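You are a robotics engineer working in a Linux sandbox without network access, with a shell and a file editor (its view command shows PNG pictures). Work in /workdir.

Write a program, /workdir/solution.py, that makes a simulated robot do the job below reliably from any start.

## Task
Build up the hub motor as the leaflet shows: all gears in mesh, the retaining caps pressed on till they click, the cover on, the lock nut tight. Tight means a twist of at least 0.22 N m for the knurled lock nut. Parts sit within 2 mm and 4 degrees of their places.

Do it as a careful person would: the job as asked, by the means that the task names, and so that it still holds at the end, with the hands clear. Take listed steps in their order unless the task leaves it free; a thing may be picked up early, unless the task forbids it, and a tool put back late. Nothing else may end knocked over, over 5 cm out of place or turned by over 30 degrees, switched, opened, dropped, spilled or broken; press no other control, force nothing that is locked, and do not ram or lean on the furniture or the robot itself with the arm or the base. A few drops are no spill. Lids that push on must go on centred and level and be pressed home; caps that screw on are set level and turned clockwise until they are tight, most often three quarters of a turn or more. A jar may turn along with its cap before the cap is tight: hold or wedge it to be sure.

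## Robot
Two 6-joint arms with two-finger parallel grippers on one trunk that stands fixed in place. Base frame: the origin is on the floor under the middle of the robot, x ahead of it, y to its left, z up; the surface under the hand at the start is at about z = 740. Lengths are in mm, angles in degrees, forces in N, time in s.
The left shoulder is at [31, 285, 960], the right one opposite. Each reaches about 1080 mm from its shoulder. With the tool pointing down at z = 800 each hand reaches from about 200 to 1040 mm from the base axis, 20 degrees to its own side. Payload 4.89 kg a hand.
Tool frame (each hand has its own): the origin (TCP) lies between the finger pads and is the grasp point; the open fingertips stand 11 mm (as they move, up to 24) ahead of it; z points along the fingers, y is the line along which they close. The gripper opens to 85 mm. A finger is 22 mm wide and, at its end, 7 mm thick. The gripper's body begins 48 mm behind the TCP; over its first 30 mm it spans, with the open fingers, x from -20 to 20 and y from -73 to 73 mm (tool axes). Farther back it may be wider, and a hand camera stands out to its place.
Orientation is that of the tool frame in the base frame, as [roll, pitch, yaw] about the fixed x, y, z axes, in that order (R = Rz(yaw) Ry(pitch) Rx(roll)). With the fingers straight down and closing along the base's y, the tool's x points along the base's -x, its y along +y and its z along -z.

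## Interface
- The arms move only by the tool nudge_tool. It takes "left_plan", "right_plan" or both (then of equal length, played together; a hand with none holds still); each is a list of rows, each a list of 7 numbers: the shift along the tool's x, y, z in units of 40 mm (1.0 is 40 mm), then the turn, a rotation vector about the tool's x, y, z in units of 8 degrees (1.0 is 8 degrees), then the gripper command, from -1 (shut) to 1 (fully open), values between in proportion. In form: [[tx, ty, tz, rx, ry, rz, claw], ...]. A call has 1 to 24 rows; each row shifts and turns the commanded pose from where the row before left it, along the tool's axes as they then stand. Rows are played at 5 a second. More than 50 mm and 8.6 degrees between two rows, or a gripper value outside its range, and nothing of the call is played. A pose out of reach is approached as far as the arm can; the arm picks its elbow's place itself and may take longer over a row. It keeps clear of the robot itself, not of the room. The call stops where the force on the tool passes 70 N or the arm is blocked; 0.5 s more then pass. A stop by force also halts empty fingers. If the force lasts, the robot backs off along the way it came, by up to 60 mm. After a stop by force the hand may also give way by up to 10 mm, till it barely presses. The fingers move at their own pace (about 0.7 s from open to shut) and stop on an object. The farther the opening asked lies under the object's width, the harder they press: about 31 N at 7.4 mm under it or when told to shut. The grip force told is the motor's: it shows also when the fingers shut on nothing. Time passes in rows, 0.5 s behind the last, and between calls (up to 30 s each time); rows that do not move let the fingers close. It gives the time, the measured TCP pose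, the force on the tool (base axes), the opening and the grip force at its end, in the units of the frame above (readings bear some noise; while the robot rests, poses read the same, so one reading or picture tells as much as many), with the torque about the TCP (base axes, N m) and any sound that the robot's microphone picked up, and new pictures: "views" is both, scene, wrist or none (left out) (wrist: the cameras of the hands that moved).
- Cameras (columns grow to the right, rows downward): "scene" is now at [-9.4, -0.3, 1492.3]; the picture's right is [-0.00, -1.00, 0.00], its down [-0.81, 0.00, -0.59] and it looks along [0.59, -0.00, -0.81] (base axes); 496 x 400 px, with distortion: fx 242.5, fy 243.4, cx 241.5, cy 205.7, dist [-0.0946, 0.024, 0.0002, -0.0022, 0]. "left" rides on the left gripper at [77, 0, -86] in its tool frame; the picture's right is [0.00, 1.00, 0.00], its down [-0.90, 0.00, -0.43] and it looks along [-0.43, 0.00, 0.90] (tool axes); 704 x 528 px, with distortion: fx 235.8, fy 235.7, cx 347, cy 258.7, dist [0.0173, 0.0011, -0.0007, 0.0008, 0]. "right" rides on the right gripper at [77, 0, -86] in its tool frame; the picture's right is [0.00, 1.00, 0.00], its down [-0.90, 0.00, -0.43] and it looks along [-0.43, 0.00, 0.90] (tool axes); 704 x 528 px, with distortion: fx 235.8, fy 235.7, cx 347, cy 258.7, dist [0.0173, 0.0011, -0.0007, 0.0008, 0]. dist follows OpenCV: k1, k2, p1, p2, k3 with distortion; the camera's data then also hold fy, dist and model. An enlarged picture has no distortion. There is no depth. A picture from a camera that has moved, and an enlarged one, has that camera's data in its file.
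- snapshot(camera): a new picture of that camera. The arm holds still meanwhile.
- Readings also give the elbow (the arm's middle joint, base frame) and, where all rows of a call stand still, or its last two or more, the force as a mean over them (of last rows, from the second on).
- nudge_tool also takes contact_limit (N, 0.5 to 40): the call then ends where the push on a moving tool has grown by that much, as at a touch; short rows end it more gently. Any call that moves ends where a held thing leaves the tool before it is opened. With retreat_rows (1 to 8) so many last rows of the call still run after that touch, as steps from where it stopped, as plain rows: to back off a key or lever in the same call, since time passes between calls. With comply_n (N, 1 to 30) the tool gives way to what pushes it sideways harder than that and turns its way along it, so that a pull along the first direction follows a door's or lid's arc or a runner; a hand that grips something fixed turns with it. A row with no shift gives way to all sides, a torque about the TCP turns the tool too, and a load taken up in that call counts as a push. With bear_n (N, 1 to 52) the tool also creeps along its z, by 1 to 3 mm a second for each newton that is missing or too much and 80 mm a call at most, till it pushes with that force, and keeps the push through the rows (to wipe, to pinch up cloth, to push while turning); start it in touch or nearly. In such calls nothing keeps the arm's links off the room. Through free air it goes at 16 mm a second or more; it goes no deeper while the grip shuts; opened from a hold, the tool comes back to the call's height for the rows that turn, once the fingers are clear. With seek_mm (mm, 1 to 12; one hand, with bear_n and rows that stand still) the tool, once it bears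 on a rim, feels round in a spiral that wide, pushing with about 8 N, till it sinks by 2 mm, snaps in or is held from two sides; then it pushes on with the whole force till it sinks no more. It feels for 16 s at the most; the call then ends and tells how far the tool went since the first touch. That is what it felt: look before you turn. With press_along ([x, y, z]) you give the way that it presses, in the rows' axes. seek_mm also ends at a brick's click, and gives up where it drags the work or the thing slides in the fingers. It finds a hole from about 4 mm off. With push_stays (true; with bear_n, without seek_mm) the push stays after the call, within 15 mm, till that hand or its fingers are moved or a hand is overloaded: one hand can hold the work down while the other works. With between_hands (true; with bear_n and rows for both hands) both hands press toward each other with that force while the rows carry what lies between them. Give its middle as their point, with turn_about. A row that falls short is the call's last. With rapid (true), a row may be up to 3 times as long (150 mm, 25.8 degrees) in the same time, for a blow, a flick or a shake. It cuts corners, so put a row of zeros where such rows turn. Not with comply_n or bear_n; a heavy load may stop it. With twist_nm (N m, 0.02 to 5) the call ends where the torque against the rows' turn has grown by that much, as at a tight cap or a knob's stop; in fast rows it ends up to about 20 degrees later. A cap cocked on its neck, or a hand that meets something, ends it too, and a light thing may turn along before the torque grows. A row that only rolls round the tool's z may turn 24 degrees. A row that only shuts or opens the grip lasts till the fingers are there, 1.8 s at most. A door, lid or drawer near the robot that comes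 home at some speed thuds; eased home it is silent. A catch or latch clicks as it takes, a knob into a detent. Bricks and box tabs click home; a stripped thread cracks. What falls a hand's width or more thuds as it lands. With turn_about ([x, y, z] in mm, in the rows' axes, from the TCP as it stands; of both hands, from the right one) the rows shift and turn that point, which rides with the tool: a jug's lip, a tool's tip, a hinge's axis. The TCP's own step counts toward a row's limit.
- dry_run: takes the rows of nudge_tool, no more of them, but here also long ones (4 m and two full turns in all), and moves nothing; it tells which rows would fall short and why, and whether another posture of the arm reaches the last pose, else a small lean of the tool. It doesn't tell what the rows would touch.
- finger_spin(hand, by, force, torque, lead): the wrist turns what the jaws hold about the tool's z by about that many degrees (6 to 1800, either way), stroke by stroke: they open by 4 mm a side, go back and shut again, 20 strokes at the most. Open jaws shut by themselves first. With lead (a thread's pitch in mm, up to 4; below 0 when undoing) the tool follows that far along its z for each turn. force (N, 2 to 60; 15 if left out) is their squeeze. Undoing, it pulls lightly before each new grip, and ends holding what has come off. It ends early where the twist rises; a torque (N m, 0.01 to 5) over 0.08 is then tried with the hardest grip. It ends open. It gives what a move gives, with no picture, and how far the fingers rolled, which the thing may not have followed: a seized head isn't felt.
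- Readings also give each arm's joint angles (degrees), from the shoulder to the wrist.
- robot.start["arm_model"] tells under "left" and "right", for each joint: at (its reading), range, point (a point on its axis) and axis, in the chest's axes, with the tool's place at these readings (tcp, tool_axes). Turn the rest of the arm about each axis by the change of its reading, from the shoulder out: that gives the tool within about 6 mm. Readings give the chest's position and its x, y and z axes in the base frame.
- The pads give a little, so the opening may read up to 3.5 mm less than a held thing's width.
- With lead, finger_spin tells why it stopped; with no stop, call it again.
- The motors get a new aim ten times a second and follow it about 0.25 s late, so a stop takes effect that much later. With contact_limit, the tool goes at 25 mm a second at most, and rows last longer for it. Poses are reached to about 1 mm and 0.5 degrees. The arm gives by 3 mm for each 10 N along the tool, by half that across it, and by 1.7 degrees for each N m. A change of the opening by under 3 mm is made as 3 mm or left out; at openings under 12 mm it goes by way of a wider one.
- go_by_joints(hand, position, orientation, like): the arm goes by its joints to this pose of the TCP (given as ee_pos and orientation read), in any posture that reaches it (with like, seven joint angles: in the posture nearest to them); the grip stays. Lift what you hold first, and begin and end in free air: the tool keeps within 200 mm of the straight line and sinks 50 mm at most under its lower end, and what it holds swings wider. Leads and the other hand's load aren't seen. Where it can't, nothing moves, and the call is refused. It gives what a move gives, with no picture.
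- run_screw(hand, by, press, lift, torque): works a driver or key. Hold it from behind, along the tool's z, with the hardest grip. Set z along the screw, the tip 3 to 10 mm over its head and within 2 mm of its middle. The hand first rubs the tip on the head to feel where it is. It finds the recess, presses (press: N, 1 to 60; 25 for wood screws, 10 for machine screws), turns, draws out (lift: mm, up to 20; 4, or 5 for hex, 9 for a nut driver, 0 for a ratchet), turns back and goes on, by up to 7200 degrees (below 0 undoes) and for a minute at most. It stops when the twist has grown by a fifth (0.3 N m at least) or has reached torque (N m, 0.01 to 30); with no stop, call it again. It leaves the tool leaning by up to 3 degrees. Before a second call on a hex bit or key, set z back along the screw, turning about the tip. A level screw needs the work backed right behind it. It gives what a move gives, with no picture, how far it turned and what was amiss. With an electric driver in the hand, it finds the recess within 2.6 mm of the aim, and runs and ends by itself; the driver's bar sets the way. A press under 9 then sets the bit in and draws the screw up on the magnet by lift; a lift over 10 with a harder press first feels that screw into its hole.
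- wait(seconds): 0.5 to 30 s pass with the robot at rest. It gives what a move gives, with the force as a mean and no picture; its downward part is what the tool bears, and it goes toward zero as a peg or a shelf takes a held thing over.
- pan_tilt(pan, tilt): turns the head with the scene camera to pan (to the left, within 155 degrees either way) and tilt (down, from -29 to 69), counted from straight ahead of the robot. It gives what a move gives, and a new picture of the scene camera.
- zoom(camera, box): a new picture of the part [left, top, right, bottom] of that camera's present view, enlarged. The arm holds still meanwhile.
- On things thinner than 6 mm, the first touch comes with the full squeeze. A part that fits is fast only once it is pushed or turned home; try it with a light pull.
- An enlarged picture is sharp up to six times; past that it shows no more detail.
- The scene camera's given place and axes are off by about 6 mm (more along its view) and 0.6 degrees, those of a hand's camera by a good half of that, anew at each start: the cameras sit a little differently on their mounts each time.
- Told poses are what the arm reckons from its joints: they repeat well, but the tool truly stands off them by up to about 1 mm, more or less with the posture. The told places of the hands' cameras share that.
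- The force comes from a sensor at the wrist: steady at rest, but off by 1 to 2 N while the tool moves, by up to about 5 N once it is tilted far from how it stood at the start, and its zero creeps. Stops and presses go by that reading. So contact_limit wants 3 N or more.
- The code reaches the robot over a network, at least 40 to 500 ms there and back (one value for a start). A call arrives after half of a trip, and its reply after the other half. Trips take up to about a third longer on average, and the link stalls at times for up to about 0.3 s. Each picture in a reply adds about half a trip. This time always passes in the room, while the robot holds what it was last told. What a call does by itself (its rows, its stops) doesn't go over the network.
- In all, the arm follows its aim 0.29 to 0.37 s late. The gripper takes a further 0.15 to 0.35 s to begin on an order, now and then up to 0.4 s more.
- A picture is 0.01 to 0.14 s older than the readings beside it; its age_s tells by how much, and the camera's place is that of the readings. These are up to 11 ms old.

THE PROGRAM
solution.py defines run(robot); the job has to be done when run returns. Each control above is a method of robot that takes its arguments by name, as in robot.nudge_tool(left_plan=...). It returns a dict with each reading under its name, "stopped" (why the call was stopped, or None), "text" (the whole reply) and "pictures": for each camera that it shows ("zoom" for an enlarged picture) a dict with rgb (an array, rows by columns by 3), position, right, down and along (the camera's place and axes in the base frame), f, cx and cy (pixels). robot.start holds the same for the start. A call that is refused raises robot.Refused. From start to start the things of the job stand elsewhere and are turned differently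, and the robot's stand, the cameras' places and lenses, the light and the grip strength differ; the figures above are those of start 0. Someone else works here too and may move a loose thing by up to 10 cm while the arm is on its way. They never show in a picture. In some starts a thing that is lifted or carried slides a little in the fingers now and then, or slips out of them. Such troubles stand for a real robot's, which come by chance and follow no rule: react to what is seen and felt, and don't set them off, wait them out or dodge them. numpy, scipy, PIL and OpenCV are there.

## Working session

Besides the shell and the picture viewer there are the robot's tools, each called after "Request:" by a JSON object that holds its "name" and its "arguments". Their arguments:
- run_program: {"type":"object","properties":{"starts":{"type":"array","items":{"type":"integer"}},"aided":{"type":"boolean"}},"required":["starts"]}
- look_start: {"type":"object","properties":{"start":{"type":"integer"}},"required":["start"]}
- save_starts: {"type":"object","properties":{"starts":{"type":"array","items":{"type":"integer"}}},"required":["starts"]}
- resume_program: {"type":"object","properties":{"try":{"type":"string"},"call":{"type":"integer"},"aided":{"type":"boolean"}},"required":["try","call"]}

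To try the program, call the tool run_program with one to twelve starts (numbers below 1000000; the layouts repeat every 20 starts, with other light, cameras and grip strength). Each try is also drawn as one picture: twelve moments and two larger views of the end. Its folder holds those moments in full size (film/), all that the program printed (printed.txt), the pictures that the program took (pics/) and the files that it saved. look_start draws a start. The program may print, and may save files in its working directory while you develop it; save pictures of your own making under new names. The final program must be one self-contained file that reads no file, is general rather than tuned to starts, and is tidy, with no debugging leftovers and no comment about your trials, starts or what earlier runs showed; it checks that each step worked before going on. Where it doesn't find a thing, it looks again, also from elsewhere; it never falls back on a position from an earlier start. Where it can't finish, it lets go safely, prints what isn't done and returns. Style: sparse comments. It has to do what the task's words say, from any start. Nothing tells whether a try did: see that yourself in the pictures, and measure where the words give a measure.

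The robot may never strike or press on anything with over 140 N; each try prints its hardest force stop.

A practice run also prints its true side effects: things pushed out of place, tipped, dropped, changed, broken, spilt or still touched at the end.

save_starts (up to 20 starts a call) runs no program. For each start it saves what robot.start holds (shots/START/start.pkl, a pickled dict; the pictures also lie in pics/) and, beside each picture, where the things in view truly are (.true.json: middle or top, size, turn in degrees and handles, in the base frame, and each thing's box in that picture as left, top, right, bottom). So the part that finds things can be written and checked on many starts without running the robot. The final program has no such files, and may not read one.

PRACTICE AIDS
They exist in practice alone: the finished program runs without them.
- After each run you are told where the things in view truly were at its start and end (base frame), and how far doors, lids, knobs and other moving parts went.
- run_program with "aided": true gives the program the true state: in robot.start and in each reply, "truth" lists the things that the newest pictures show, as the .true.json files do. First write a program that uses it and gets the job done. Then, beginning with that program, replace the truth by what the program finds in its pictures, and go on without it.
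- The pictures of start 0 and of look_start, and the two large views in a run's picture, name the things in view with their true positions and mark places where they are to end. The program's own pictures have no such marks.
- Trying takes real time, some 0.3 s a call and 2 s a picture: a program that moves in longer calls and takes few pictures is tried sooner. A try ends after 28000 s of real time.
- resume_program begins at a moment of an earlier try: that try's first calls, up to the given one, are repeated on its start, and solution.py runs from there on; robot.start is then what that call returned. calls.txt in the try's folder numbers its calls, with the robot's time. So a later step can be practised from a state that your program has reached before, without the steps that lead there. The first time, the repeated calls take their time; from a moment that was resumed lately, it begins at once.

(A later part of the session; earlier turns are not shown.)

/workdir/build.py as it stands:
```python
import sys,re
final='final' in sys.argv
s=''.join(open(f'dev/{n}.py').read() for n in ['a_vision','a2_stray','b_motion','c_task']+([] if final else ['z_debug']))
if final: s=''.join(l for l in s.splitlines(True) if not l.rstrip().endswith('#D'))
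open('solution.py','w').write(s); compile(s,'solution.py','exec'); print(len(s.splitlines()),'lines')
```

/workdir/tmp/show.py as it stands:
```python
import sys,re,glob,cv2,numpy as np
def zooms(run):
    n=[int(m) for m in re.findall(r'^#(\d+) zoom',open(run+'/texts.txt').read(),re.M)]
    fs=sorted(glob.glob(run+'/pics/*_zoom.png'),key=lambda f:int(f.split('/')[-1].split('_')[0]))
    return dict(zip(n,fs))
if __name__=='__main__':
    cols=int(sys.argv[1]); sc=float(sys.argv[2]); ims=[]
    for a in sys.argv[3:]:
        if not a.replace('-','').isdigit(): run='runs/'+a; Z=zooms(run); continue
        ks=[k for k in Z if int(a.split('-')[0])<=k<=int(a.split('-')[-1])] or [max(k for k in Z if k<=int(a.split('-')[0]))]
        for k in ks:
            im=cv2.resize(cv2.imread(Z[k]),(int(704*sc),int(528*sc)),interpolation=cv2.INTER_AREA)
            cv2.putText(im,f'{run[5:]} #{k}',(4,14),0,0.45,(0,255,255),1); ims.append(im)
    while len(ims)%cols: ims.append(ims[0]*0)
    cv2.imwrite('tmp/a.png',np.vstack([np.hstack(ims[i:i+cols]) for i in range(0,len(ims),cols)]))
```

```bash
cd /workdir; sed -n 1,330p dev/c_task.py
```

```text
TRAVEL = 190.0
NUT_PITCH, NUT_SNUG, NUT_LIMIT = 1.25, 0.24, 0.6
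STEPS = [(RING, None), (SUN, None), *product((BEARING, PLANET, CAP), range(3)), (COVER, None), (NUT, None)]


def hand_hull(opening):
    """Points on the hand and on the camera's line of sight, in the tool's frame."""
    fingers = ((11, 7, 0), (11, 13, 7), (12, 17, 16), (14, 22, 25), (15, 26, 35), (16, 31, 45), (18, 35, 58))
    corners = [(k * x, opening / 2 + y, h) for x, thick, h in fingers
               for k in ((0, 1) if h else (0, 0.5, 1)) for y in np.linspace(0, thick, 2 + thick // 14)]
    corners += [(20, 0, 70), (20, 40, 70), (20, 73, 70), (55, 25, 105), (38, 25, 120), (55, 30, 200), (70, 50, 280)]
    points = [(sx * x, sy * y, h) for x, y, h in corners for sx in (1, -1) for sy in (1, -1)]
    points += [(x, y, 105) for x in (65, 82, 98) for y in (-14, 0, 14)]
    points += [(15 + 62 * k, 0, 10 + 130 * k) for k in (0.2, 0.4, 0.6, 0.8)]
    return np.unique(points, axis=0) * [1, 1, -1] + tips(opening) * UP


def grasp_point(part, top, rot, axis=UP):
    """Where the TCP takes a part: across its middle, or the ring gear by its wall."""
    return top - (part.depth - 3) * axis + rot @ [0, -52 * (part is RING), 3 - tips(part.width)]


def bearing_of(vector):
    return np.degrees(np.arctan2(vector[1], vector[0]))


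class Bench:
    """The two arms, and what they have seen of the hub and of the things round it."""

    def __init__(self, robot):
        self.robot = robot
        self.arms = [Arm(robot, 'left'), Arm(robot, 'right')]
        self.hub, self.pins = None, None
        self.sightings, self.misses, self.fitted, self.foot = [], [], {}, np.zeros((0, 3))

    def nearest_arm(self, xy):
        return min(self.arms, key=lambda a: a.distance(xy))

    def park(self, arm):
        arm.rise(TABLE_Z + TRAVEL)
        arm.move(np.array([450, 450 * arm.sign, TABLE_Z + 320]), 0)

    def travel(self, arm, pos, yaw, lean=np.eye(3)):
        """Takes a hand to a pose, over everything on the table and with the other hand away."""
        other = self.arms[arm is self.arms[0]]
        if other.pos[1] * other.sign < 440 or other.pos[2] < TABLE_Z + 310:
            self.park(other)
        safe = TABLE_Z + TRAVEL
        arm.rise(safe)
        arm.move(np.r_[pos[:2], max(safe, pos[2])], yaw, lean, settle=3 * int(pos[2] >= safe))
        if pos[2] < safe:
            arm.move(pos, yaw, lean, settle=3)

    def find_hub(self):
        pictures = self.robot.start['pictures']
        for attempt in range(3):
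            if attempt:
                arm = self.arms[attempt - 1]
                self.travel(arm, np.array([560, 120 * arm.sign, TABLE_Z + 330]), 0)
                pictures = self.robot.snapshot(camera=arm.side)['pictures']
            self.hub, score = max((spot_hub(View(p)) for p in pictures.values()), key=lambda found: found[1])
            log('hub', self.hub, score)  #D
            if score > 0.5:
                return
        raise Trouble('the hub was not found')

    def learn_hub(self, arm):
        """Calibrates the hand's camera on the hub and feels the height of its axle."""
        for _ in range(3):
            hub, views = self.hub, []
            neutral = arm.neutral(hub)
            self.travel(arm, hub + 170 * UP, neutral)
            for turn, shift in ((0, (0, 0, 170)), (0, (50, 0, 130)), (0, (0, 60, 130)), (0, (0, -60, 130)),
                                (90, (0, 0, 95)), (-90, (0, 0, 95)), (0, (0, 0, 95))):
                arm.move(hub + shift, neutral + turn, settle=3)
                views.append(arm.look(hub + 10 * UP, 76))
            _, hub, _ = calibrate(views, hub)
            arm.grip(0)
            arm.move(hub + (AXLE_H + tips(0) + 10) * UP, neutral)
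            touched = not arm.move(hub + (AXLE_H + tips(0) - 10) * UP, step=1, contact_limit=4)
            hub[2] = arm.pos[2] - tips(0) - AXLE_H
            arm.rise(hub[2] + 130)
            arm.grip(85)
            fix, hub, error = calibrate(views, hub)
            log('cal', arm.side, fix, hub, error, touched)  #D
            if touched and error < 0.2:
                arm.fix, arm.hub, arm.table = fix, hub, hub[2] - PLATE_OVER_TABLE
                self.hub, self.pins = hub, pin_angle(views, hub) + np.array([0, 120, -120])
                return
            self.hub = np.r_[hub[:2], self.hub[2]]
        raise Trouble('the hub could not be measured')

    def survey(self, arm, xy, height):
        """Looks down from over this place and brings the list of loose parts up to date."""
        self.travel(arm, np.r_[xy, arm.table + height], 0)
        if arm.claw < 1:
            arm.grip(85)
        view = arm.zoom([160, 30, 544, 318] if height > TRAVEL else [171, 60, 523, 324])
        record('survey', arm, RING, arm.pos, height=height)  #D
        half = (270, 380) if height > TRAVEL else (180, 220)
        found, in_view, foot = spot_parts(view, arm.pos + [15, 0, 0], half, arm.hub)
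        self.foot = np.r_[self.foot, np.reshape(foot, (-1, 3))]
        found = [s for s in found if in_view(s) and s.xy[1] > -600 and self.leaflet_gap(np.r_[s.xy, 0][None]) > 5]
        self.sightings = found + [s for s in self.sightings if not in_view(s) and all(apart(s, t) for t in found)]
        log('survey', arm.side, arm.pos, [(s.part.name[:3], s.xy.round().tolist(), round(s.score, 2)) for s in found])  #D
        return found

    def lookout(self, xy):
        """Where the hand goes to see this place with the hub out of the way."""
        away = xy - self.hub[:2]
        distance = np.linalg.norm(away)
        return xy + [60, 0] + 25 * away / distance if distance < 150 else xy

    def misses_at(self, part, xy):
        return sum(m.part is part and np.linalg.norm(m.xy - xy) < 15 for m in self.misses)

    def find(self, part, goal):
        """A fresh sighting of such a part on the table, best one near `goal`; None if there is none."""
        def merit(s):
            return min(s.score, 0.7) - 0.12 * self.misses_at(part, s.xy)

        places = [(dx, dy) for dy in (200, -200, 400, -400) for dx in (-130, 120)] + [(-230, 0), (130, 0)]
        for _ in range(30):
            known = [s for s in self.sightings if s.part is part and merit(s) > 0.3]
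            if known:
                best = max(known, key=lambda s: merit(s) - np.linalg.norm(s.xy - goal) / 5000)
                for s in self.survey(self.nearest_arm(best.xy), self.lookout(best.xy), TRAVEL):
                    if s.part is part and merit(s) > 0.3 and np.linalg.norm(s.xy - best.xy) < 25:
                        return s
                self.sightings = [s for s in self.sightings if s is not best]
            elif places:
                xy = self.hub[:2] + places.pop(0)
                self.survey(self.nearest_arm(xy), xy, 320)
        return None

    def leaflet_gap(self, points):
        """How far points (x, y, height over the table) stay from the leaflet, which leans back."""
        behind = self.foot[abs(self.foot[:, 1] - self.hub[1]) < 150]
        if len(behind) < 5:
            return np.inf
        foot = self.foot[abs(self.foot[:, 0] - np.median(behind[:, 0])) < 18]
        slope, x0 = np.polyfit(foot[:, 1], foot[:, 0], 1)
        x, y, height = points.T
        return np.max([x0 + slope * y + 0.5 * height - x, foot[:, 1].min() - y, y - foot[:, 1].max()], 0).min()

    def gaps(self, points, but=None):
        """The room that each point (x, y, height over the table) has from all things but the sighting `but`."""
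        hub, plate = self.hub[:2], PLATE_OVER_TABLE
        posts = [(hub, 0, 77, plate - 2), (hub, 0, 60, plate), (hub, 0, 7, plate + AXLE_H)]
        posts += [(hub + PIN_CIRCLE * u[:2], 0, 4, plate + PIN_H) for u in rays(self.pins)]
        posts += [(hub + 71 * u[:2], 0, 28, 21) for u in rays(self.pins[0] + np.array([45, 135, 225, 315]))]
        posts += [(hub + 81 * u[:2], 0, 15, 8) for u in rays(self.pins[0] + np.array([0, 180]))]
        things = [(part, seat[:2], plate + part.seat + part.height) for (part, _), seat in self.fitted.items()]
        things += [(s.part, s.xy, s.part.height) for s in self.sightings if not but or apart(s, but)]
        for part, xy, h in things:
            posts += [(xy, 0, 18, h), (xy, 0, part.r, h - 16)] if part is COVER else [(xy, 50 * (part is RING), part.r, h)]
        room = np.inf
        for xy, inner, outer, h in posts:
            off = np.linalg.norm(points[:, :2] - xy, axis=1)
            room = np.minimum(room, np.max([off - outer, inner - off - 99 * (not inner), points[:, 2] - h], 0))
        return room

    def spot_stray(self, arm, part, xy, taken):
        """Looks at a place from four sides; the middle and axis of such a part there, or None."""
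        views = []
        for yaw in arm.neutral(xy) + np.array([-135, -45, 45, 135]):
            self.travel(arm, np.r_[xy, arm.table + 260] - 50 * rays(yaw), yaw)
            if arm.claw < 1:
                arm.grip(85)
            views.append(arm.look(np.r_[xy, arm.table + 40], 90 + part.r))
            record('drop', arm, part, np.r_[xy, 0], fitted=[(p.name, s) for (p, _), s in self.fitted.items()], pins=self.pins)  #D
        taken = taken + [seat - part.height / 2 * UP for (other, _), seat in self.fitted.items() if other is part]
        middle, axis, score = find_pose(views, part, xy, arm.hub, taken)
        log('stray', part.name, xy - arm.hub[:2], middle - arm.hub, axis, score, true_near(part, middle))  #D
        if part is not COVER and axis[2] < 0:
            axis = -axis
        if part is CAP and sum(upside_down(view, middle + CAP.height / 2 * axis) for view in views) > 1:
            axis = -axis
        return (middle, axis) if score > OUTLINES[part].least else None


class Job(Bench):
    """The steps of the work."""

    def __init__(self, robot):
        super().__init__(robot)
        self.last_arm, self.ring_phase, self.sun_phase, self.tried = None, 0.0, 0.0, []

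    def grasp_yaw(self, arm, seen, top, liked):
        hull = hand_hull(seen.part.width + 14)

        def merit(yaw):
            points = grasp_point(seen.part, top, down(yaw)) - arm.table * UP + hull @ down(yaw).T
            return min(self.gaps(points, seen).min(), self.leaflet_gap(points), 14) - abs(yaw - liked) / 40

        return max((y for y in liked + np.arange(-300, 300, 5) if abs(y - arm.neutral(top)) < 160), key=merit)

    def pick(self, part, goal, liked):
        """Takes such a part from the table; None if that fails."""
        for turn in (0, 0, 50, -50, 100):
            seen = self.find(part, goal)
            if not seen:
                break
            arm = self.nearest_arm(seen.xy)
            top = np.r_[seen.xy, arm.table + part.height]
            yaw = self.grasp_yaw(arm, seen, top, liked + turn)
            arm.grip(part.width + 14)
            self.travel(arm, grasp_point(part, top, down(yaw)) + 32 * UP, yaw)
            view = arm.look(top, part.r + 16)
            pose = measure(view, part, top, 8, part.slack)
            record('hover', arm, part, top)  #D
            log('hover', part.name, yaw, pose.top - top, pose.support)  #D
            self.misses.append(seen)
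            if pose.support < 0.45 or part is CAP and upside_down(view, pose.top):
                continue
            top = np.r_[pose.top[:2], top[2]]
            if part.teeth:  # so that the pads lie on teeth and do not wedge between them
                pitch = 360 / part.teeth.n
                yaw += wrap(pose.phase + (part is not RING) * pitch / 2 - 90 - yaw, pitch)
            grasp = grasp_point(part, top, down(yaw))
            arm.move(grasp + 18 * UP, yaw, settle=1)
            if arm.move(grasp, step=3, contact_limit=5):
                arm.grip(0)
                if abs(arm.opening - part.width + 0.5) < 2.5:
                    hold = Hold(arm, part, top)
                    if hold.support > 0.4 and abs(hold.offset[0]) < 6:
                        self.sightings = [s for s in self.sightings if s is not seen]
                        self.misses = [m for m in self.misses if apart(m, seen)]
                        arm.held_width, arm.heard = arm.opening, ''
                        return hold
                arm.grip(part.width + 14)
            log('MISSED', part.name, arm.opening, arm.pos - grasp)  #D
        return None

    def carry(self, hold, seat, pin, yaw):
        """Takes the part low over the table and round the hub, then up and over its place."""
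        arm, part = hold.arm, hold.part
        start, away = hold.top, hold.top - arm.hub
        radius, turn = part.r + 112, 0 if pin is None else wrap(pin - bearing_of(away))
        turn = turn - np.clip(turn, -40, 40)
        if not turn:
            radius = min(radius, np.linalg.norm(away[:2]))
        corners = arm.hub + radius * rays(bearing_of(away) + np.linspace(0, turn, 1 + int(np.ceil(abs(turn) / 35))))
        stops = np.r_[[start], corners] * [1, 1, 0]
        way = np.concatenate([np.linspace(a, b, 2 + int(np.linalg.norm(b - a) / 8)) for a, b in zip(stops, stops[1:])])
        body = np.r_[hand_hull(part.width) @ arm.rot.T + arm.pos - start + part.height * UP, part.r * circle(24)]
        swept = (way[:, None] + body).reshape(-1, 3)
        low = next((h for h in range(27, 130, 3) if self.gaps(swept + h * UP).min() > 7), 130)
        log('carry', low, turn)  #D
        high = arm.hub[2] + (AXLE_H if pin is None else PIN_H) + 8 + part.height
        hold.trail = [(np.r_[p[:2], arm.table + low + part.height], arm.yaw) for p in stops]
        hold.trail.append((np.r_[stops[-1, :2], max(high, hold.trail[0][0][2])], arm.yaw))
        for top, facing in hold.trail:
            hold.bring(top, facing, step=20)
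            FAULT(self, hold, 'way')  #D
        hold.bring(top, yaw, settle=1)
        if not hold.check():
            return False
        hold.bring(top, yaw)
        FAULT(self, hold, 'hub', seat)  #D
        hold.bring(np.r_[seat[:2], top[2]], yaw, step=15)
        return True

    def put_back(self, hold):
        """Returns a part along the way it came and lets go of it."""
        arm, origin = hold.arm, hold.origin
        log('PUT BACK')  #D
        hold.bring(np.r_[hold.top[:2], hold.trail[-1][0][2] + 6], arm.yaw, step=5, contact_limit=12)
        for top, facing in hold.trail[::-1]:
            hold.bring(top + 6 * UP, facing, step=20)
        hold.lower(origin[2] - 8, 5)
        arm.grip(hold.part.width + 14)
        self.sightings.append(Sighting(hold.part, origin[:2], 1.0))

    def stray_grasp(self, arm, part, middle, axis):
        """The TCP, yaw and pitch to take a part at any tilt with, and the pitch to lay it down with."""
        hull, options = hand_hull(part.width + 7), []
        hull = np.concatenate([hull - back * UP for back in (0, 15, 30)])
        stray = Sighting(part, middle[:2], 1.0)
        tried = [(yaw, pitch) for place, yaw, pitch in self.tried if np.linalg.norm(place - middle) < 5]
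        beneath = any(s.part is not part and s.score > 0.6 and not apart(s, stray) for s in self.sightings)
        for yaw in arm.neutral(middle) + np.arange(-160, 161, 8):
            skew, tilt = abs(rays(yaw + 90) @ axis), np.degrees(np.arctan2(rays(yaw) @ axis, axis[2]))
            for pitch in range(-30, 61, 15) if skew < 0.22 else ():
                rot, upright = down(yaw) @ pitched(pitch), wrap(pitch - tilt)
                lay = np.clip(upright, -35, 55)
                for aside, short in product((-7, -3.5, 0, 3.5, 7), range(0, part.depth - 3, 3)):
                    tcp = grasp_point(part, middle + part.height / 2 * axis, rot, axis) + rot @ [aside, 0, -short]
                    points = tcp - arm.table * UP + hull @ rot.T
                    room = np.minimum(self.gaps(points, None if beneath else stray), points[:, 2])
                    crowding = np.log(np.exp(-room).sum() + np.exp(-self.leaflet_gap(points)) + 0.1) * 2.5
                    awkward = (8 * skew + abs(aside) / 4 + short / 2 + max(0, abs(upright - lay) - 25) / 8
                               + max(0, pitch - 30) / 15 + min(abs(upright), 90) * part.r / 400
                               + sum(3 * (abs(wrap(yaw - y)) < 20 and pitch == p) for y, p in tried))
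                    options.append((crowding + awkward, tcp, yaw, pitch, lay))
        log('stray grasp', *min(options, key=lambda option: option[0]))  #D
        return min(options, key=lambda option: option[0])[1:]

    def free_spot(self, arm, part, lay):
        """A place with room for the part, and for the hand at this pitch."""
        hull = hand_hull(part.width + 10) - tips(part.width) * UP

        def merit(spot):
            points = spot + np.r_[hull @ (down(arm.neutral(spot)) @ pitched(lay)).T, part.r * circle(16), [0 * UP]]
            return min(self.gaps(points).min(), self.leaflet_gap(points), 50) - abs(arm.distance(spot) - 560) / 10

        spots = np.concatenate([self.hub * [1, 1, 0] + r * circle(24) for r in (170, 210, 250, 290)])
        return max((spot for spot in spots if spot[0] > 380), key=merit)

    def lay_flat(self, arm, part, middle, axis):
        """Moves a part to a free spot, as upright as the hand can; where it ends and its axis, or None."""
        tcp, yaw, pitch, lay = self.stray_grasp(arm, part, middle, axis)
        self.tried.append((middle, yaw, pitch))
        before = tcp - 30 * (down(yaw) @ pitched(pitch))[:, 2]
        arm.grip(part.width + 7)
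        self.travel(arm, np.r_[before[:2], arm.table + TRAVEL], yaw, pitched(pitch))
        if arm.move(before, step=5, settle=1, contact_limit=6):
            arm.move(tcp, yaw, pitched(pitch), step=2, contact_limit=5)
        if np.linalg.norm(arm.pos - tcp) < 7:
            arm.grip(0)
        log('stray grip', arm.pos - tcp, arm.opening, arm.force)  #D
        if not -4 < arm.opening - part.width < 3:
            arm.grip(part.width + 7)
            arm.move(arm.pos + before - tcp, step=5, contact_limit=15)
            return None
        offset, axis = arm.rot.T @ (middle - arm.pos), arm.rot.T @ axis
        arm.held_width = arm.opening
        try:
```

```bash
cd /workdir; sed -n 331,600p dev/c_task.py; cat dev/z_debug.py
```

```text
            if not arm.rise(arm.hub[2] + AXLE_H + part.r + 40, step=5, contact_limit=20):
                arm.move(tcp, step=5, contact_limit=5)
                arm.grip(part.width + 7)
                return None
            self.sightings = [s for s in self.sightings if s.part is not part or np.linalg.norm(s.xy - middle[:2]) > 25]
            spot = self.free_spot(arm, part, lay)
            rot = down(arm.neutral(spot)) @ pitched(lay)
            pos = spot + (arm.table + half_height(part, rot @ axis)) * UP - rot @ offset
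            self.travel(arm, pos + 30 * UP, arm.neutral(spot), pitched(lay))
            arm.move(pos - 6 * UP, step=2, contact_limit=5)
            log('stray laid', arm.pos - pos, arm.force, rot @ axis)  #D
        except Lost:
            log('LOST stray')  #D
        arm.grip(part.width + 10)
        return (arm.pos + arm.rot @ offset)[:2], arm.rot @ axis

    def recover(self, part, xy, taken=()):
        """Looks for such a part lying in any way near a place, and leaves it flat on the table; True if so."""
        taken, failures, expected = list(taken), 0, None
        for _ in range(8):
            arm = self.nearest_arm(xy)
            found = self.spot_stray(arm, part, xy, taken)
            if not found:
                break
            middle, axis = found
            if expected is not None and abs(axis[2]) < 0.5 and axis @ expected < 0:
                axis = -axis
            flat = axis[2] > 0.95 and abs(middle[2] - arm.table - part.height / 2) < 3.5
            if flat and self.misses_at(part, middle[:2]) < 2:
                self.sightings.append(Sighting(part, middle[:2], 1.0))
                return True
            laid = self.lay_flat(arm, part, middle, axis)
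            failures += not laid
            if laid:
                xy, expected = laid
            elif failures % 3 == 0:
                taken.append(middle)
        return False

    def search(self, part):
        """Looks for a part that cannot be picked up as usual, wherever something doubtful was seen."""
        doubtful = [m for m in self.misses[::-1] if m.part is part] + [Sighting(ODDMENT, self.hub[:2], 0)]
        doubtful += sorted(self.sightings, key=lambda s: (s.part is not part, s.score))
        places = []
        for s in doubtful:
            if len(places) < 12 and all(np.linalg.norm(s.xy - xy) > 50 for xy in places):
                places.append(s.xy)
        if not any(self.recover(part, xy) for xy in places):
            raise Trouble(f'no {part.name} was found that could be picked up')

    def look_in(self, arm):
        """A view of the hub from between two pins."""
        self.travel(arm, arm.hub + 95 * UP, arm.turn_near(self.pins[0] + 60, arm.hub, 120))
        arm.grip(85)
        return arm.look(arm.hub + 12 * UP, 70)

    def read_teeth(self, arm):
        view = self.look_in(arm)
        self.ring_phase = refine(view, RING, arm.hub + RING.height * UP, UP, 0).phase
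        self.sun_phase = tooth_phase(view, SUN.teeth, arm.hub + SUN.height * UP, np.eye(3))
        log('teeth', self.ring_phase, self.sun_phase)  #D

    def mesh_yaws(self, hold, pin, yaw):
        """The yaws near this one at which a planet's teeth fit into the sun gear and into the ring gear."""
        ring = yaw + wrap(pin - (66 * (pin - self.ring_phase) / 360 + 0.5) * 15 - hold.phase - yaw, 15)
        sun = ring + wrap(pin + (18 * (pin - self.sun_phase) / 360 + 0.5) * 15 - hold.phase - ring, 15)
        return ring if any(part is PLANET for part, _ in self.fitted) else sun, ring

    def insert(self, hold, seat, pin, yaw):
        """Lowers the part into its place; True once it is far enough in to be let go."""
        part = hold.part
        over = seat + (part.entry + 5) * UP
        for _ in range(4):
            hold.bring(over, yaw, step=8, settle=2, contact_limit=10)
            if not hold.check():
                return False
            FAULT(self, hold, 'over', seat)  #D
            if part is PLANET:
                first, yaw = self.mesh_yaws(hold, pin, yaw)
                hold.aim(over, first)
                if not hold.sink(seat[2] + 15):
                    continue
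                hold.aim(np.r_[seat[:2], hold.top[2]], yaw)
            else:
                hold.aim(over, yaw)
            log('over', hold.top - seat, hold.arm.force)  #D
            done = hold.sink(seat[2] + part.release)
            log('down', hold.top - seat, hold.arm.force, done)  #D
            if done:
                return True
        return False

    def leave_ring(self, arm):
        """Draws the fingers off the ring gear, whose teeth may cling to them."""
        low, yaw = arm.pos, arm.yaw
        for opening in (14, 22, 28):
            arm.grip(opening)
            for swing in (4, -4, 0) if opening > 14 else ():
                arm.move(low, yaw + swing, settle=1)
            arm.rise(low[2] + 20, step=5)
            arm.grip(0)
            if arm.opening < 3:
                return
            log('STUCK')  #D
            arm.move(low, yaw, step=2, contact_limit=7)
        arm.grip(28)
        raise Trouble('the ring gear does not come off the fingers')

    def feel(self, arm, top, opening, force, yaw):
        """Presses the fingertips on a point; returns how high over it they end."""
        goal = top + tips(opening) * UP
        arm.grip(opening)
        if not (arm.move(np.r_[goal[:2], arm.pos[2]], yaw, step=5, contact_limit=10)
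                and arm.move(np.r_[goal[:2], min(arm.pos[2], goal[2] + 14)], step=4, contact_limit=5)):
            return np.inf
        if arm.move(goal + 4 * UP, step=2, contact_limit=4) and arm.move(goal - 4 * UP, step=1, contact_limit=4):
            return -np.inf
        arm.play(arm.still(10), bear_n=force)
        log('feel', arm.pos[2] - goal[2], arm.force)  #D
        return arm.pos[2] - goal[2]

    def press_ring(self, arm, seat, yaw):
        """Presses the ring gear down in three places, and in from where it rides on the lip; True once level."""
        for _ in range(3):
            level = True
            for way in rays(self.pins + 60):
                arm.rise(seat[2] + tips(0) + 16)
                height = self.feel(arm, seat + 53 * way, 0, 10, yaw)
                level = level and abs(height) < 0.7
                if 0.7 <= height < 4:
                    arm.move(arm.pos - 2 * way, step=0.5, bear_n=10)
            if level:
                return True
        return False

    def press_home(self, arm, part, seat, yaw):
        """Presses a part that was let go into its place; True if it is felt to sit there."""
        if part is RING:
            return self.press_ring(arm, seat, yaw)
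        opening = {SUN: 15, BEARING: 11, PLANET: 25, CAP: 0, COVER: 17, NUT: 17}[part]
        for force in (35, 45) if part is CAP else (12, 20):
            arm.rise(seat[2] + part.release + tips(0) + 8, step=10)
            if -1.5 < self.feel(arm, seat, opening, force, yaw) < 0.8 and (part is not CAP or 'snap' in arm.heard):
                return True
        return False

    def tighten(self, arm, seat):
        """Spins the nut down till it withstands the twist, and wrings it on from there; True if it did."""
        height = NUT.release
        for _ in range(8):
            arm.grip(NUT.width + 12)
            arm.move(grasp_point(NUT, seat + height * UP, down(0)), arm.yaw, step=3, contact_limit=10)
            reply = arm.read(self.robot.finger_spin(hand=arm.side, by=900, lead=NUT_PITCH, torque=NUT_SNUG, force=20))
            height = max(0, height - NUT_PITCH * reply.get('fingers rolled', 0) / 360)
            log('spin', arm.pos - seat, reply['stopped'], reply.get('fingers rolled'), height)  #D
            if reply['stopped'] and height < 1.5:
                break
        if not reply['stopped']:
            return False
        # The wrist feels the peaks of the knurl's chatter, while the nut follows slipping pads only bit by bit.
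        arm.grip(NUT.width + 12)
        for _ in range(12):
            arm.move(grasp_point(NUT, seat - UP, down(0)), arm.neutral(seat) + 48, settle=2)
            NUTLOG(arm)  #D
            if arm.wring(NUT_LIMIT):
                break
        NUTLOG(arm)  #D
        return True

    def place(self, hold, seat, pin, yaw):
        """Puts a held part in its place; True if it sits there, else it is left on the table if it is found."""
        arm, part = hold.arm, hold.part
        try:
            if not (self.carry(hold, seat, pin, yaw) and self.insert(hold, seat, pin, yaw)):
                self.put_back(hold)
                return False
            if part is RING:
                self.leave_ring(arm)
            else:
                arm.grip(part.width + 5)
            there, xy = True, seat[:2]
        except Lost:
            log('LOST', part.name, hold.top - arm.hub)  #D
            xy = hold.top[:2]
            arm.grip(part.width + 5)
            arm.rise(arm.pos[2] + 20, step=5)
            there = (np.linalg.norm(xy - seat[:2]) < 15
                     and shows(self.look_in(arm), part, seat + part.release * (part in (CAP, NUT)) * UP))
        if there and (part is not NUT or self.tighten(arm, seat)) and self.press_home(arm, part, seat, yaw):
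            view = self.look_in(arm)
            self.fitted = {step: top for step, top in self.fitted.items() if step[0] is not part or shows(view, part, top)}
            if shows(view, part, seat):
                return True
        log('NOT THERE', part.name)  #D
        others = [np.r_[s.xy, arm.table + part.height / 2] for s in self.sightings if s.part is part]
        if not self.recover(part, xy, others) and 20 < np.linalg.norm(xy - self.hub[:2]) < 90 + part.r:
            self.recover(part, self.hub[:2], others)
        return False

    def fit(self, part, k):
        """One go at a step; `k` numbers the pin, if the part goes on one."""
        pin = None if k is None else self.pins[k]
        yaw = self.pins[0] + 30 * (part is RING) if pin is None else wrap(pin, 180)
        aside = 0 if pin is None else rays(pin)
        if part is PLANET:
            self.read_teeth(self.last_arm)
        hold = self.pick(part, (self.hub + 130 * aside)[:2], yaw)
        if not hold:
            self.search(part)
            return
        self.last_arm = hold.arm
        seat = hold.arm.hub + (part.seat + part.height) * UP + PIN_CIRCLE * aside
        if self.place(hold, seat, pin, yaw):
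            self.fitted[part, k] = seat

    def steps_left(self):
        return [step for step in STEPS if step not in self.fitted]

    def assemble(self):
        self.find_hub()
        for arm in self.arms:
            self.learn_hub(arm)
            for dx in (-130, 120):
                self.survey(arm, self.hub[:2] + [dx, 200 * arm.sign], 320)
        goes = Counter()
        while self.steps_left():
            part, k = self.steps_left()[0]
            goes[part, k] += 1
            if goes[part, k] > 10:
                raise Trouble(f'the {part.name} could not be put in')
            self.fit(part, k)

    def leave(self):
        """Puts down what is still held and takes both hands away."""
        for arm in sorted(self.arms, key=lambda a: a.pos[2]):
            with suppress(Lost, self.robot.Refused):
                if arm.held_width:
                    arm.move(np.r_[arm.pos[:2], TABLE_Z], step=3, contact_limit=5)
                    arm.grip(arm.opening + 10)
            with suppress(self.robot.Refused):
                self.park(arm)


def run(robot):
    job = Job(robot)
    try:
        job.assemble()
        print('The hub motor is built up.')
    except (Trouble, robot.Refused) as trouble:
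        missing = ', '.join(part.name for part, _ in job.steps_left())
        print(f'Not finished: {trouble}. Still to be fitted: {missing}.')
    job.leave()


CALLS = [0, 0.0]


def log(*things):
    def show(t):
        if isinstance(t, (float, np.floating)):
            return f'{t:.2f}'
        if isinstance(t, np.ndarray):
            return '[' + ' '.join(f'{v:.2f}' for v in t.ravel()) + ']'
        return str(t)
    with open('log.txt', 'a') as f:
        f.write(f'#{CALLS[0]} t{CALLS[1]:.0f} ' + ' '.join(show(t) for t in things) + '\n')


LAST = {}


def record(kind, arm, part, top, **more):
    import json
    entry = dict(call=CALLS[0], kind=kind, side=arm.side, part=part.name, top=top, pos=arm.pos, rot=arm.rot, fix=arm.fix,
                 hub=arm.hub, opening=arm.opening, truth=LAST.get('truth'), **more)
    with open('records.txt', 'a') as f:
        f.write(json.dumps(entry, default=lambda a: a.tolist()) + '\n')


class Counted:
    def __init__(self, robot):
        self._robot = robot

    def __getattr__(self, name):
        thing = getattr(self._robot, name)
        if name in ('start', 'Refused'):
            return thing

        def call(**kw):
            reply = thing(**kw)
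            CALLS[0] += 1
            LAST['truth'] = reply.get('truth')
            CALLS[1] = reply.get('time_s', CALLS[1])
            sounds = {k: v for k, v in reply.items() if 'sound' in k or 'heard' in k}
            if sounds:
                log('SOUND', sounds)
            with open('texts.txt', 'a') as f:
                f.write(f'#{CALLS[0]} {name} {reply.get("text")}\n')
            return reply
        return call


plain_run = run


def run(robot):
    LAST['aided'] = 'truth' in robot.start
    plain_run(Counted(robot))


def FAULT(job, hold, where, seat=None):
    pass


def true_near(part, point):
    near = [t for t in LAST.get('truth') or [] if part.name in t['name']]
    if near:
        t = min(near, key=lambda t: np.linalg.norm(t['centre'] - point))
        return f"true {(t['centre'] - point).round(1)} tilt {t['tilt']}"


def NUTLOG(arm):
    if LAST.get('aided'):
        log('nut yaw', [t['yaw'] for t in arm.robot.snapshot(camera=arm.side)['truth'] if 'nut' in t['name']], arm.opening)
```

```bash
cd /workdir; for d in runs/027_*; do echo $d $(grep 'nut yaw' $d/log.txt | sed 's/.*\[\(.*\)\].*/\1/' | tr '\n' ' '); done; cat tmp/rlog.sh; bash tmp/rlog.sh '027_*' 8
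```

```text
runs/027_start112 -175.0 -176.0 -177.0 -178.0 -179.0 -179.0 -180.0 180.0 179.0 178.0 178.0 178.0 177.0
runs/027_start113 72.0 71.0 70.0 70.0 69.0 69.0 68.0 68.0 67.0 67.0 66.0 66.0 66.0
runs/027_start114 -42.0 -54.0 -55.0 -56.0 -57.0 -59.0 -60.0 -60.0 -61.0 -62.0 -63.0 -63.0 -64.0
runs/027_start115 123.0 122.0 121.0 120.0 119.0 118.0 118.0 117.0 116.0 116.0 115.0 115.0 115.0
runs/027_start116 27.0 26.0 25.0 24.0 23.0 22.0 22.0 21.0 20.0 20.0 19.0 19.0 19.0
runs/027_start117 144.0 143.0 141.0 140.0 139.0 138.0 137.0 136.0 135.0 134.0 134.0 133.0 132.0
runs/027_start118 0.0 -6.0 -8.0 -9.0 -10.0 -12.0 -13.0 -14.0 -15.0 -15.0 -16.0 -17.0 -17.0
runs/027_start119 32.0 31.0 30.0 29.0 29.0 28.0 27.0 27.0 26.0 26.0 26.0 25.0 25.0
runs/027_start41 -177.0 -179.0 180.0 179.0 178.0 177.0 176.0 176.0 175.0 175.0 174.0 173.0 173.0
runs/027_start57 151.0 148.0 147.0 146.0 145.0 144.0 144.0 143.0 142.0 142.0 141.0 141.0 140.0
for f in runs/$1/log.txt; do echo "== $f"; grep -E 'FAULT|LOST|stray|MISSED|NOT THERE|PUT|STUCK|STOP' $f | grep -v 'held thing left' | sed -E 's/ t[0-9]+ / /; s/(\.[0-9])[0-9]/\1/g; s/ (gear|bearing)//; s/retaining //' | grep -v -E '^#[0-9]+ (LOST [a-z]+ .*\[|NOT THERE)' | cut -c1-150 | head -${2:-30}; done
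== runs/027_start112/log.txt
== runs/027_start113/log.txt
#80 STUCK
#297 stray planet [-15.0 -175.2] [-16.1 -176.9 -56.1] [0.0 0.0 1.0] 0.8 true [1.5 0.6 1.2] tilt 0
== runs/027_start114/log.txt
#218 stray ball [-11.1 -222.3] [-6.8 -252.7 -55.6] [0.0 -0.0 1.0] 0.7 true [ 1.1 -1.5 -0.7] tilt 0
== runs/027_start115/log.txt
== runs/027_start116/log.txt
#382 stray planet [-15.2 -27.2] [-16.3 -33.2 15.8] [-0.0 -0.1 0.9] 0.7 true [ 1.5 -0.2  4.1] tilt 2
#382 stray grasp -3.2 [539.3 -83.1 842.1] 70.0 0 10.8
#387 stray grip [-0.7 0.9 -0.2] 38.4 [0.7 0.1 0.5]
#392 stray laid [0.1 -0.3 -2.0] [0.4 0.4 0.5] [0.0 0.0 1.0]
#403 stray planet [0.2 -250.3] [3.1 -248.1 -55.2] [-0.1 -0.1 0.9] 0.8 true [-1.  -1.3  0.1] tilt 0
== runs/027_start117/log.txt
== runs/027_start118/log.txt
== runs/027_start119/log.txt
== runs/027_start41/log.txt
== runs/027_start57/log.txt
```

```bash
cd /workdir; cat tmp/precover.py; python3 tmp/precover.py '027_*'; ls runs/027_start116; sed -n 1,12p runs/027_start116/calls.txt
```

```text
import sys,re,glob
sys.path[:0]=['dev','tmp']
import cv2,numpy as np
from show import zooms
ims=[]
for run in sorted(glob.glob('runs/'+sys.argv[1])):
    Z=zooms(run); c=[int(re.match(r'#(\d+)',l)[1]) for l in open(run+'/log.txt') if 'inspect retaining' in l][-1]
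    im=cv2.resize(cv2.imread(Z[c])[:, 88:616],(400,400)); cv2.putText(im,run.split('start')[1],(5,25),0,0.8,(255,255,255),2); ims.append(im)
while len(ims)%4: ims.append(0*ims[0])
cv2.imwrite('tmp/a.png',np.vstack([np.hstack(ims[i:i+4]) for i in range(0,len(ims),4)]))
calls.txt
film
film.png
log.txt
pics
printed.txt
records.txt
solution.py
texts.txt
1 2.0 s nudge_tool
2 4.4 s nudge_tool
3 6.0 s nudge_tool
4 6.2 s zoom
5 8.1 s nudge_tool
6 8.2 s zoom
7 10.2 s nudge_tool
8 10.3 s zoom
9 12.6 s nudge_tool
10 12.8 s zoom
11 16.7 s nudge_tool
12 16.9 s zoom
```

View /workdir/tmp/a.png

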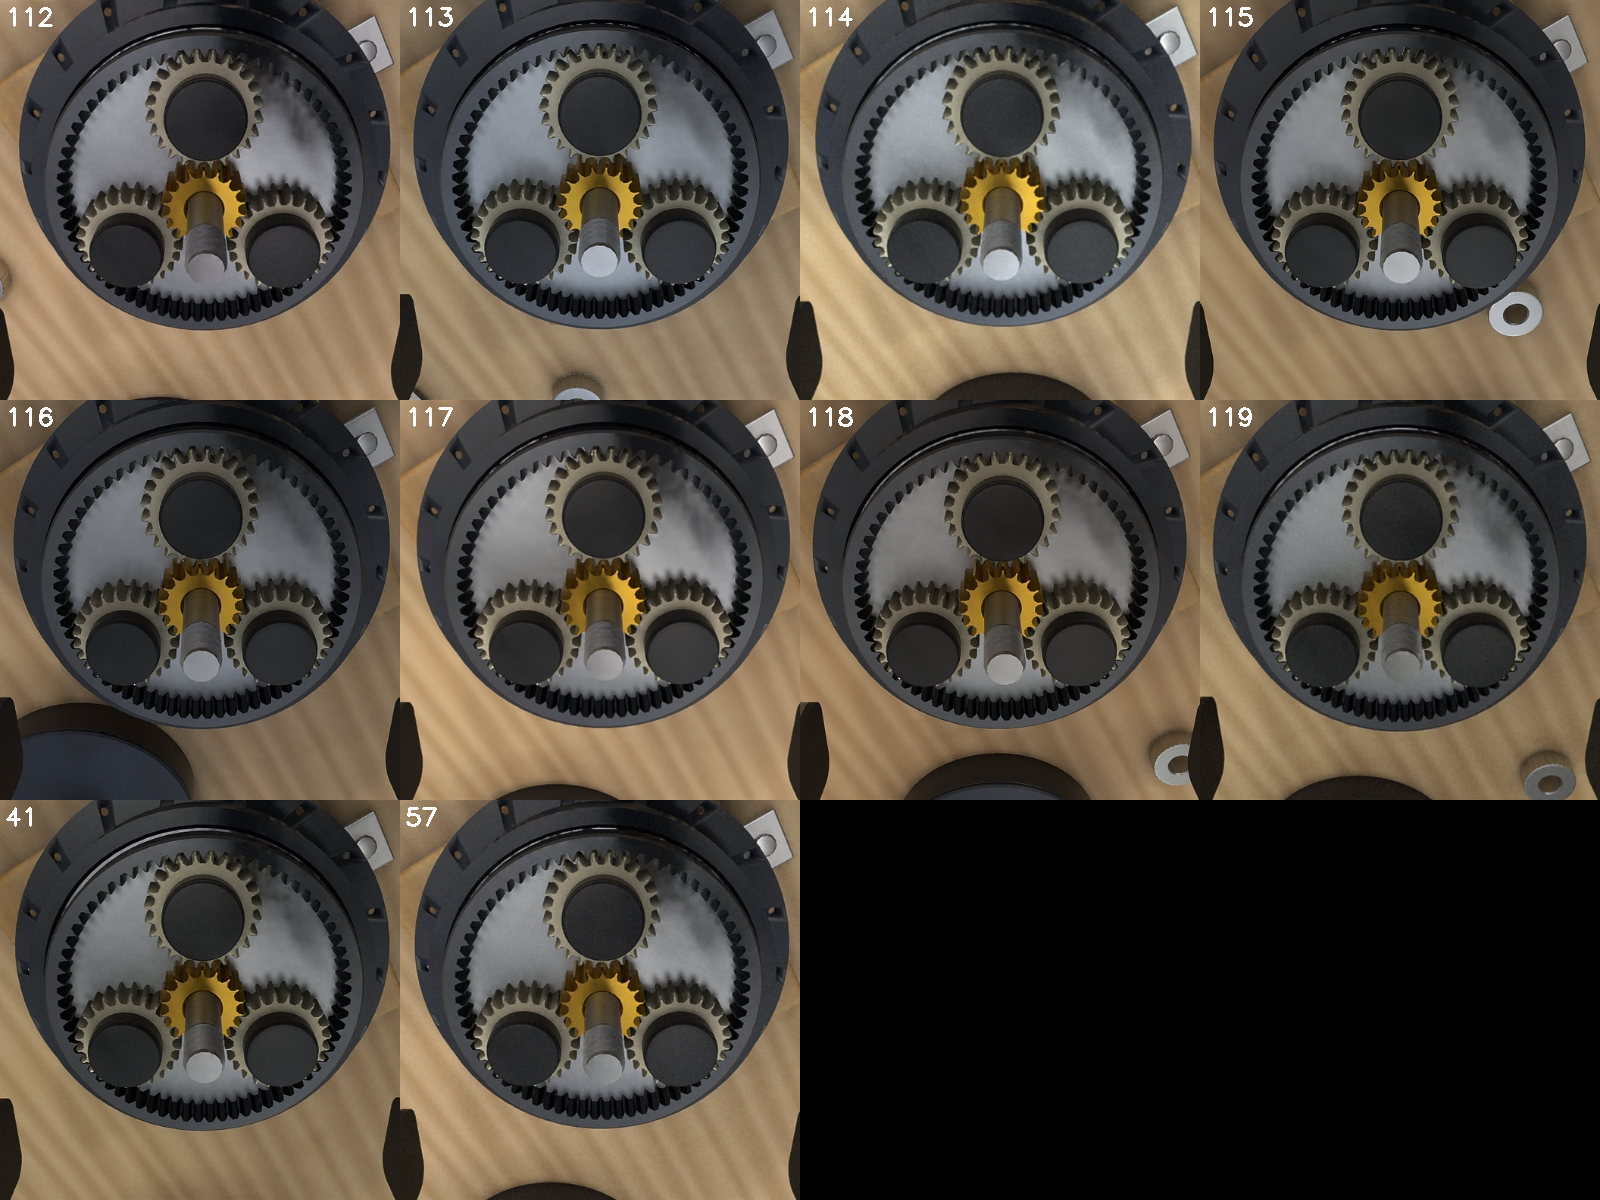

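```bash
cd /workdir; grep -h SOUND runs/027_*/log.txt | sed -E 's/^#[0-9]+ t[0-9]+ //' | sort | uniq -c | sort -rn | head; grep -h ' spin ' runs/027_*/log.txt | cut -c1-220; python3 build.py final; python3 -m pyflakes solution.py; awk 'length>120{print FILENAME": "FNR": "length}' solution.py; grep -n '#' solution.py
```

```text
     30 SOUND {'heard': 'snap'}
#598 t1165 spin [0.29 0.42 19.70] None 900.00 4.28
#601 t1235 spin [0.19 0.22 17.10] None 900.00 1.15
#604 t1279 spin [0.39 0.42 15.30] the twist at the wrist rose to the torque asked for 375.00 0
#620 t1069 spin [-0.22 -0.31 19.60] None 900.00 4.28
#623 t1137 spin [-0.02 -0.51 17.30] None 900.00 1.15
#626 t1186 spin [-0.22 -0.31 13.90] the twist at the wrist rose to the torque asked for 383.00 0
#611 t1085 spin [-0.02 -0.16 18.70] None 900.00 4.28
#614 t1151 spin [-0.32 -0.06 17.10] None 900.00 1.15
#617 t1199 spin [-0.22 -0.46 14.90] the twist at the wrist rose to the torque asked for 367.00 0
#586 t1020 spin [-0.71 -0.31 18.70] None 900.00 4.28
#589 t1086 spin [-0.61 -0.51 16.60] None 900.00 1.15
#592 t1136 spin [-0.21 -0.21 15.00] the twist at the wrist rose to the torque asked for 373.00 0
#620 t1103 spin [-0.32 -0.06 19.90] None 900.00 4.28
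#623 t1171 spin [0.18 0.14 17.10] None 900.00 1.15
#626 t1221 spin [0.48 0.14 14.20] the twist at the wrist rose to the torque asked for 361.00 0
#564 t1084 spin [-0.63 0.36 18.90] None 900.00 4.28
#567 t1150 spin [0.07 0.56 16.60] None 900.00 1.15
#570 t1198 spin [-0.53 0.16 15.00] the twist at the wrist rose to the torque asked for 362.00 0
#583 t1210 spin [0.28 -0.61 19.70] None 900.00 4.28
#586 t1280 spin [0.28 -0.51 16.80] None 900.00 1.15
#589 t1330 spin [-0.12 -0.51 14.80] the twist at the wrist rose to the torque asked for 361.00 0
#562 t1016 spin [0.34 -0.26 19.70] None 900.00 4.28
#565 t1084 spin [0.64 -0.16 14.80] None 900.00 1.15
#568 t1127 spin [0.44 -0.06 14.70] the twist at the wrist rose to the torque asked for 474.00 0
#577 t967 spin [0.63 -0.45 18.00] None 900.00 4.28
#580 t1034 spin [0.23 -1.05 17.40] None 900.00 1.15
#583 t1084 spin [0.63 -0.45 15.40] the twist at the wrist rose to the torque asked for 368.00 0
#573 t934 spin [-0.33 -0.37 17.90] None 900.00 4.28
#576 t1002 spin [-0.53 -0.57 16.50] None 900.00 1.15
#579 t1053 spin [-0.13 -0.57 15.00] the twist at the wrist rose to the torque asked for 366.00 0
solution.py: 282: 123
solution.py: 777: 123
solution.py: 1117: 123
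15:# The hub, in mm; heights count from its plate.
20:# A round edge of a part: radius, depth under the top, the tone that steps there and the sign of that
21:# step going outward, the way from the top face to it (0: not by the face), and the half of it that
22:# shows (1 far, -1 near, 0 all).
25:# `width` and `depth` tell how the jaws take it, `slack` how open its height and tilt are in a fit, `seat` is
26:# the height of its place, `entry` how far over that it meets the hub and `release` where it is let go.
342:# What a part at any tilt is told by: the grain that is blurred away, the least score that counts, its side (radius,
343:# depths of both rims under the top) and the circles on its faces (radius, depth, the way that face looks).
834:            if part.teeth:  # so that the pads lie on teeth and do not wedge between them
1089:        # The wrist feels the peaks of the knurl's chatter, while the nut follows slipping pads only bit by bit.Traceback (most recent call last):
  File "/workdir/build.py", line 5, in <module>
    open('solution.py','w').write(s); compile(s,'solution.py','exec'); print(len(s.splitlines()),'lines')
                                      ~~~~~~~^^^^^^^^^^^^^^^^^^^^^^^^
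  File "solution.py", line 950
    arm.grip(part.width + 10)
    ^^^
IndentationError: expected an indented block after 'except' statement on line 949
python3.13: No module named pyflakes
```

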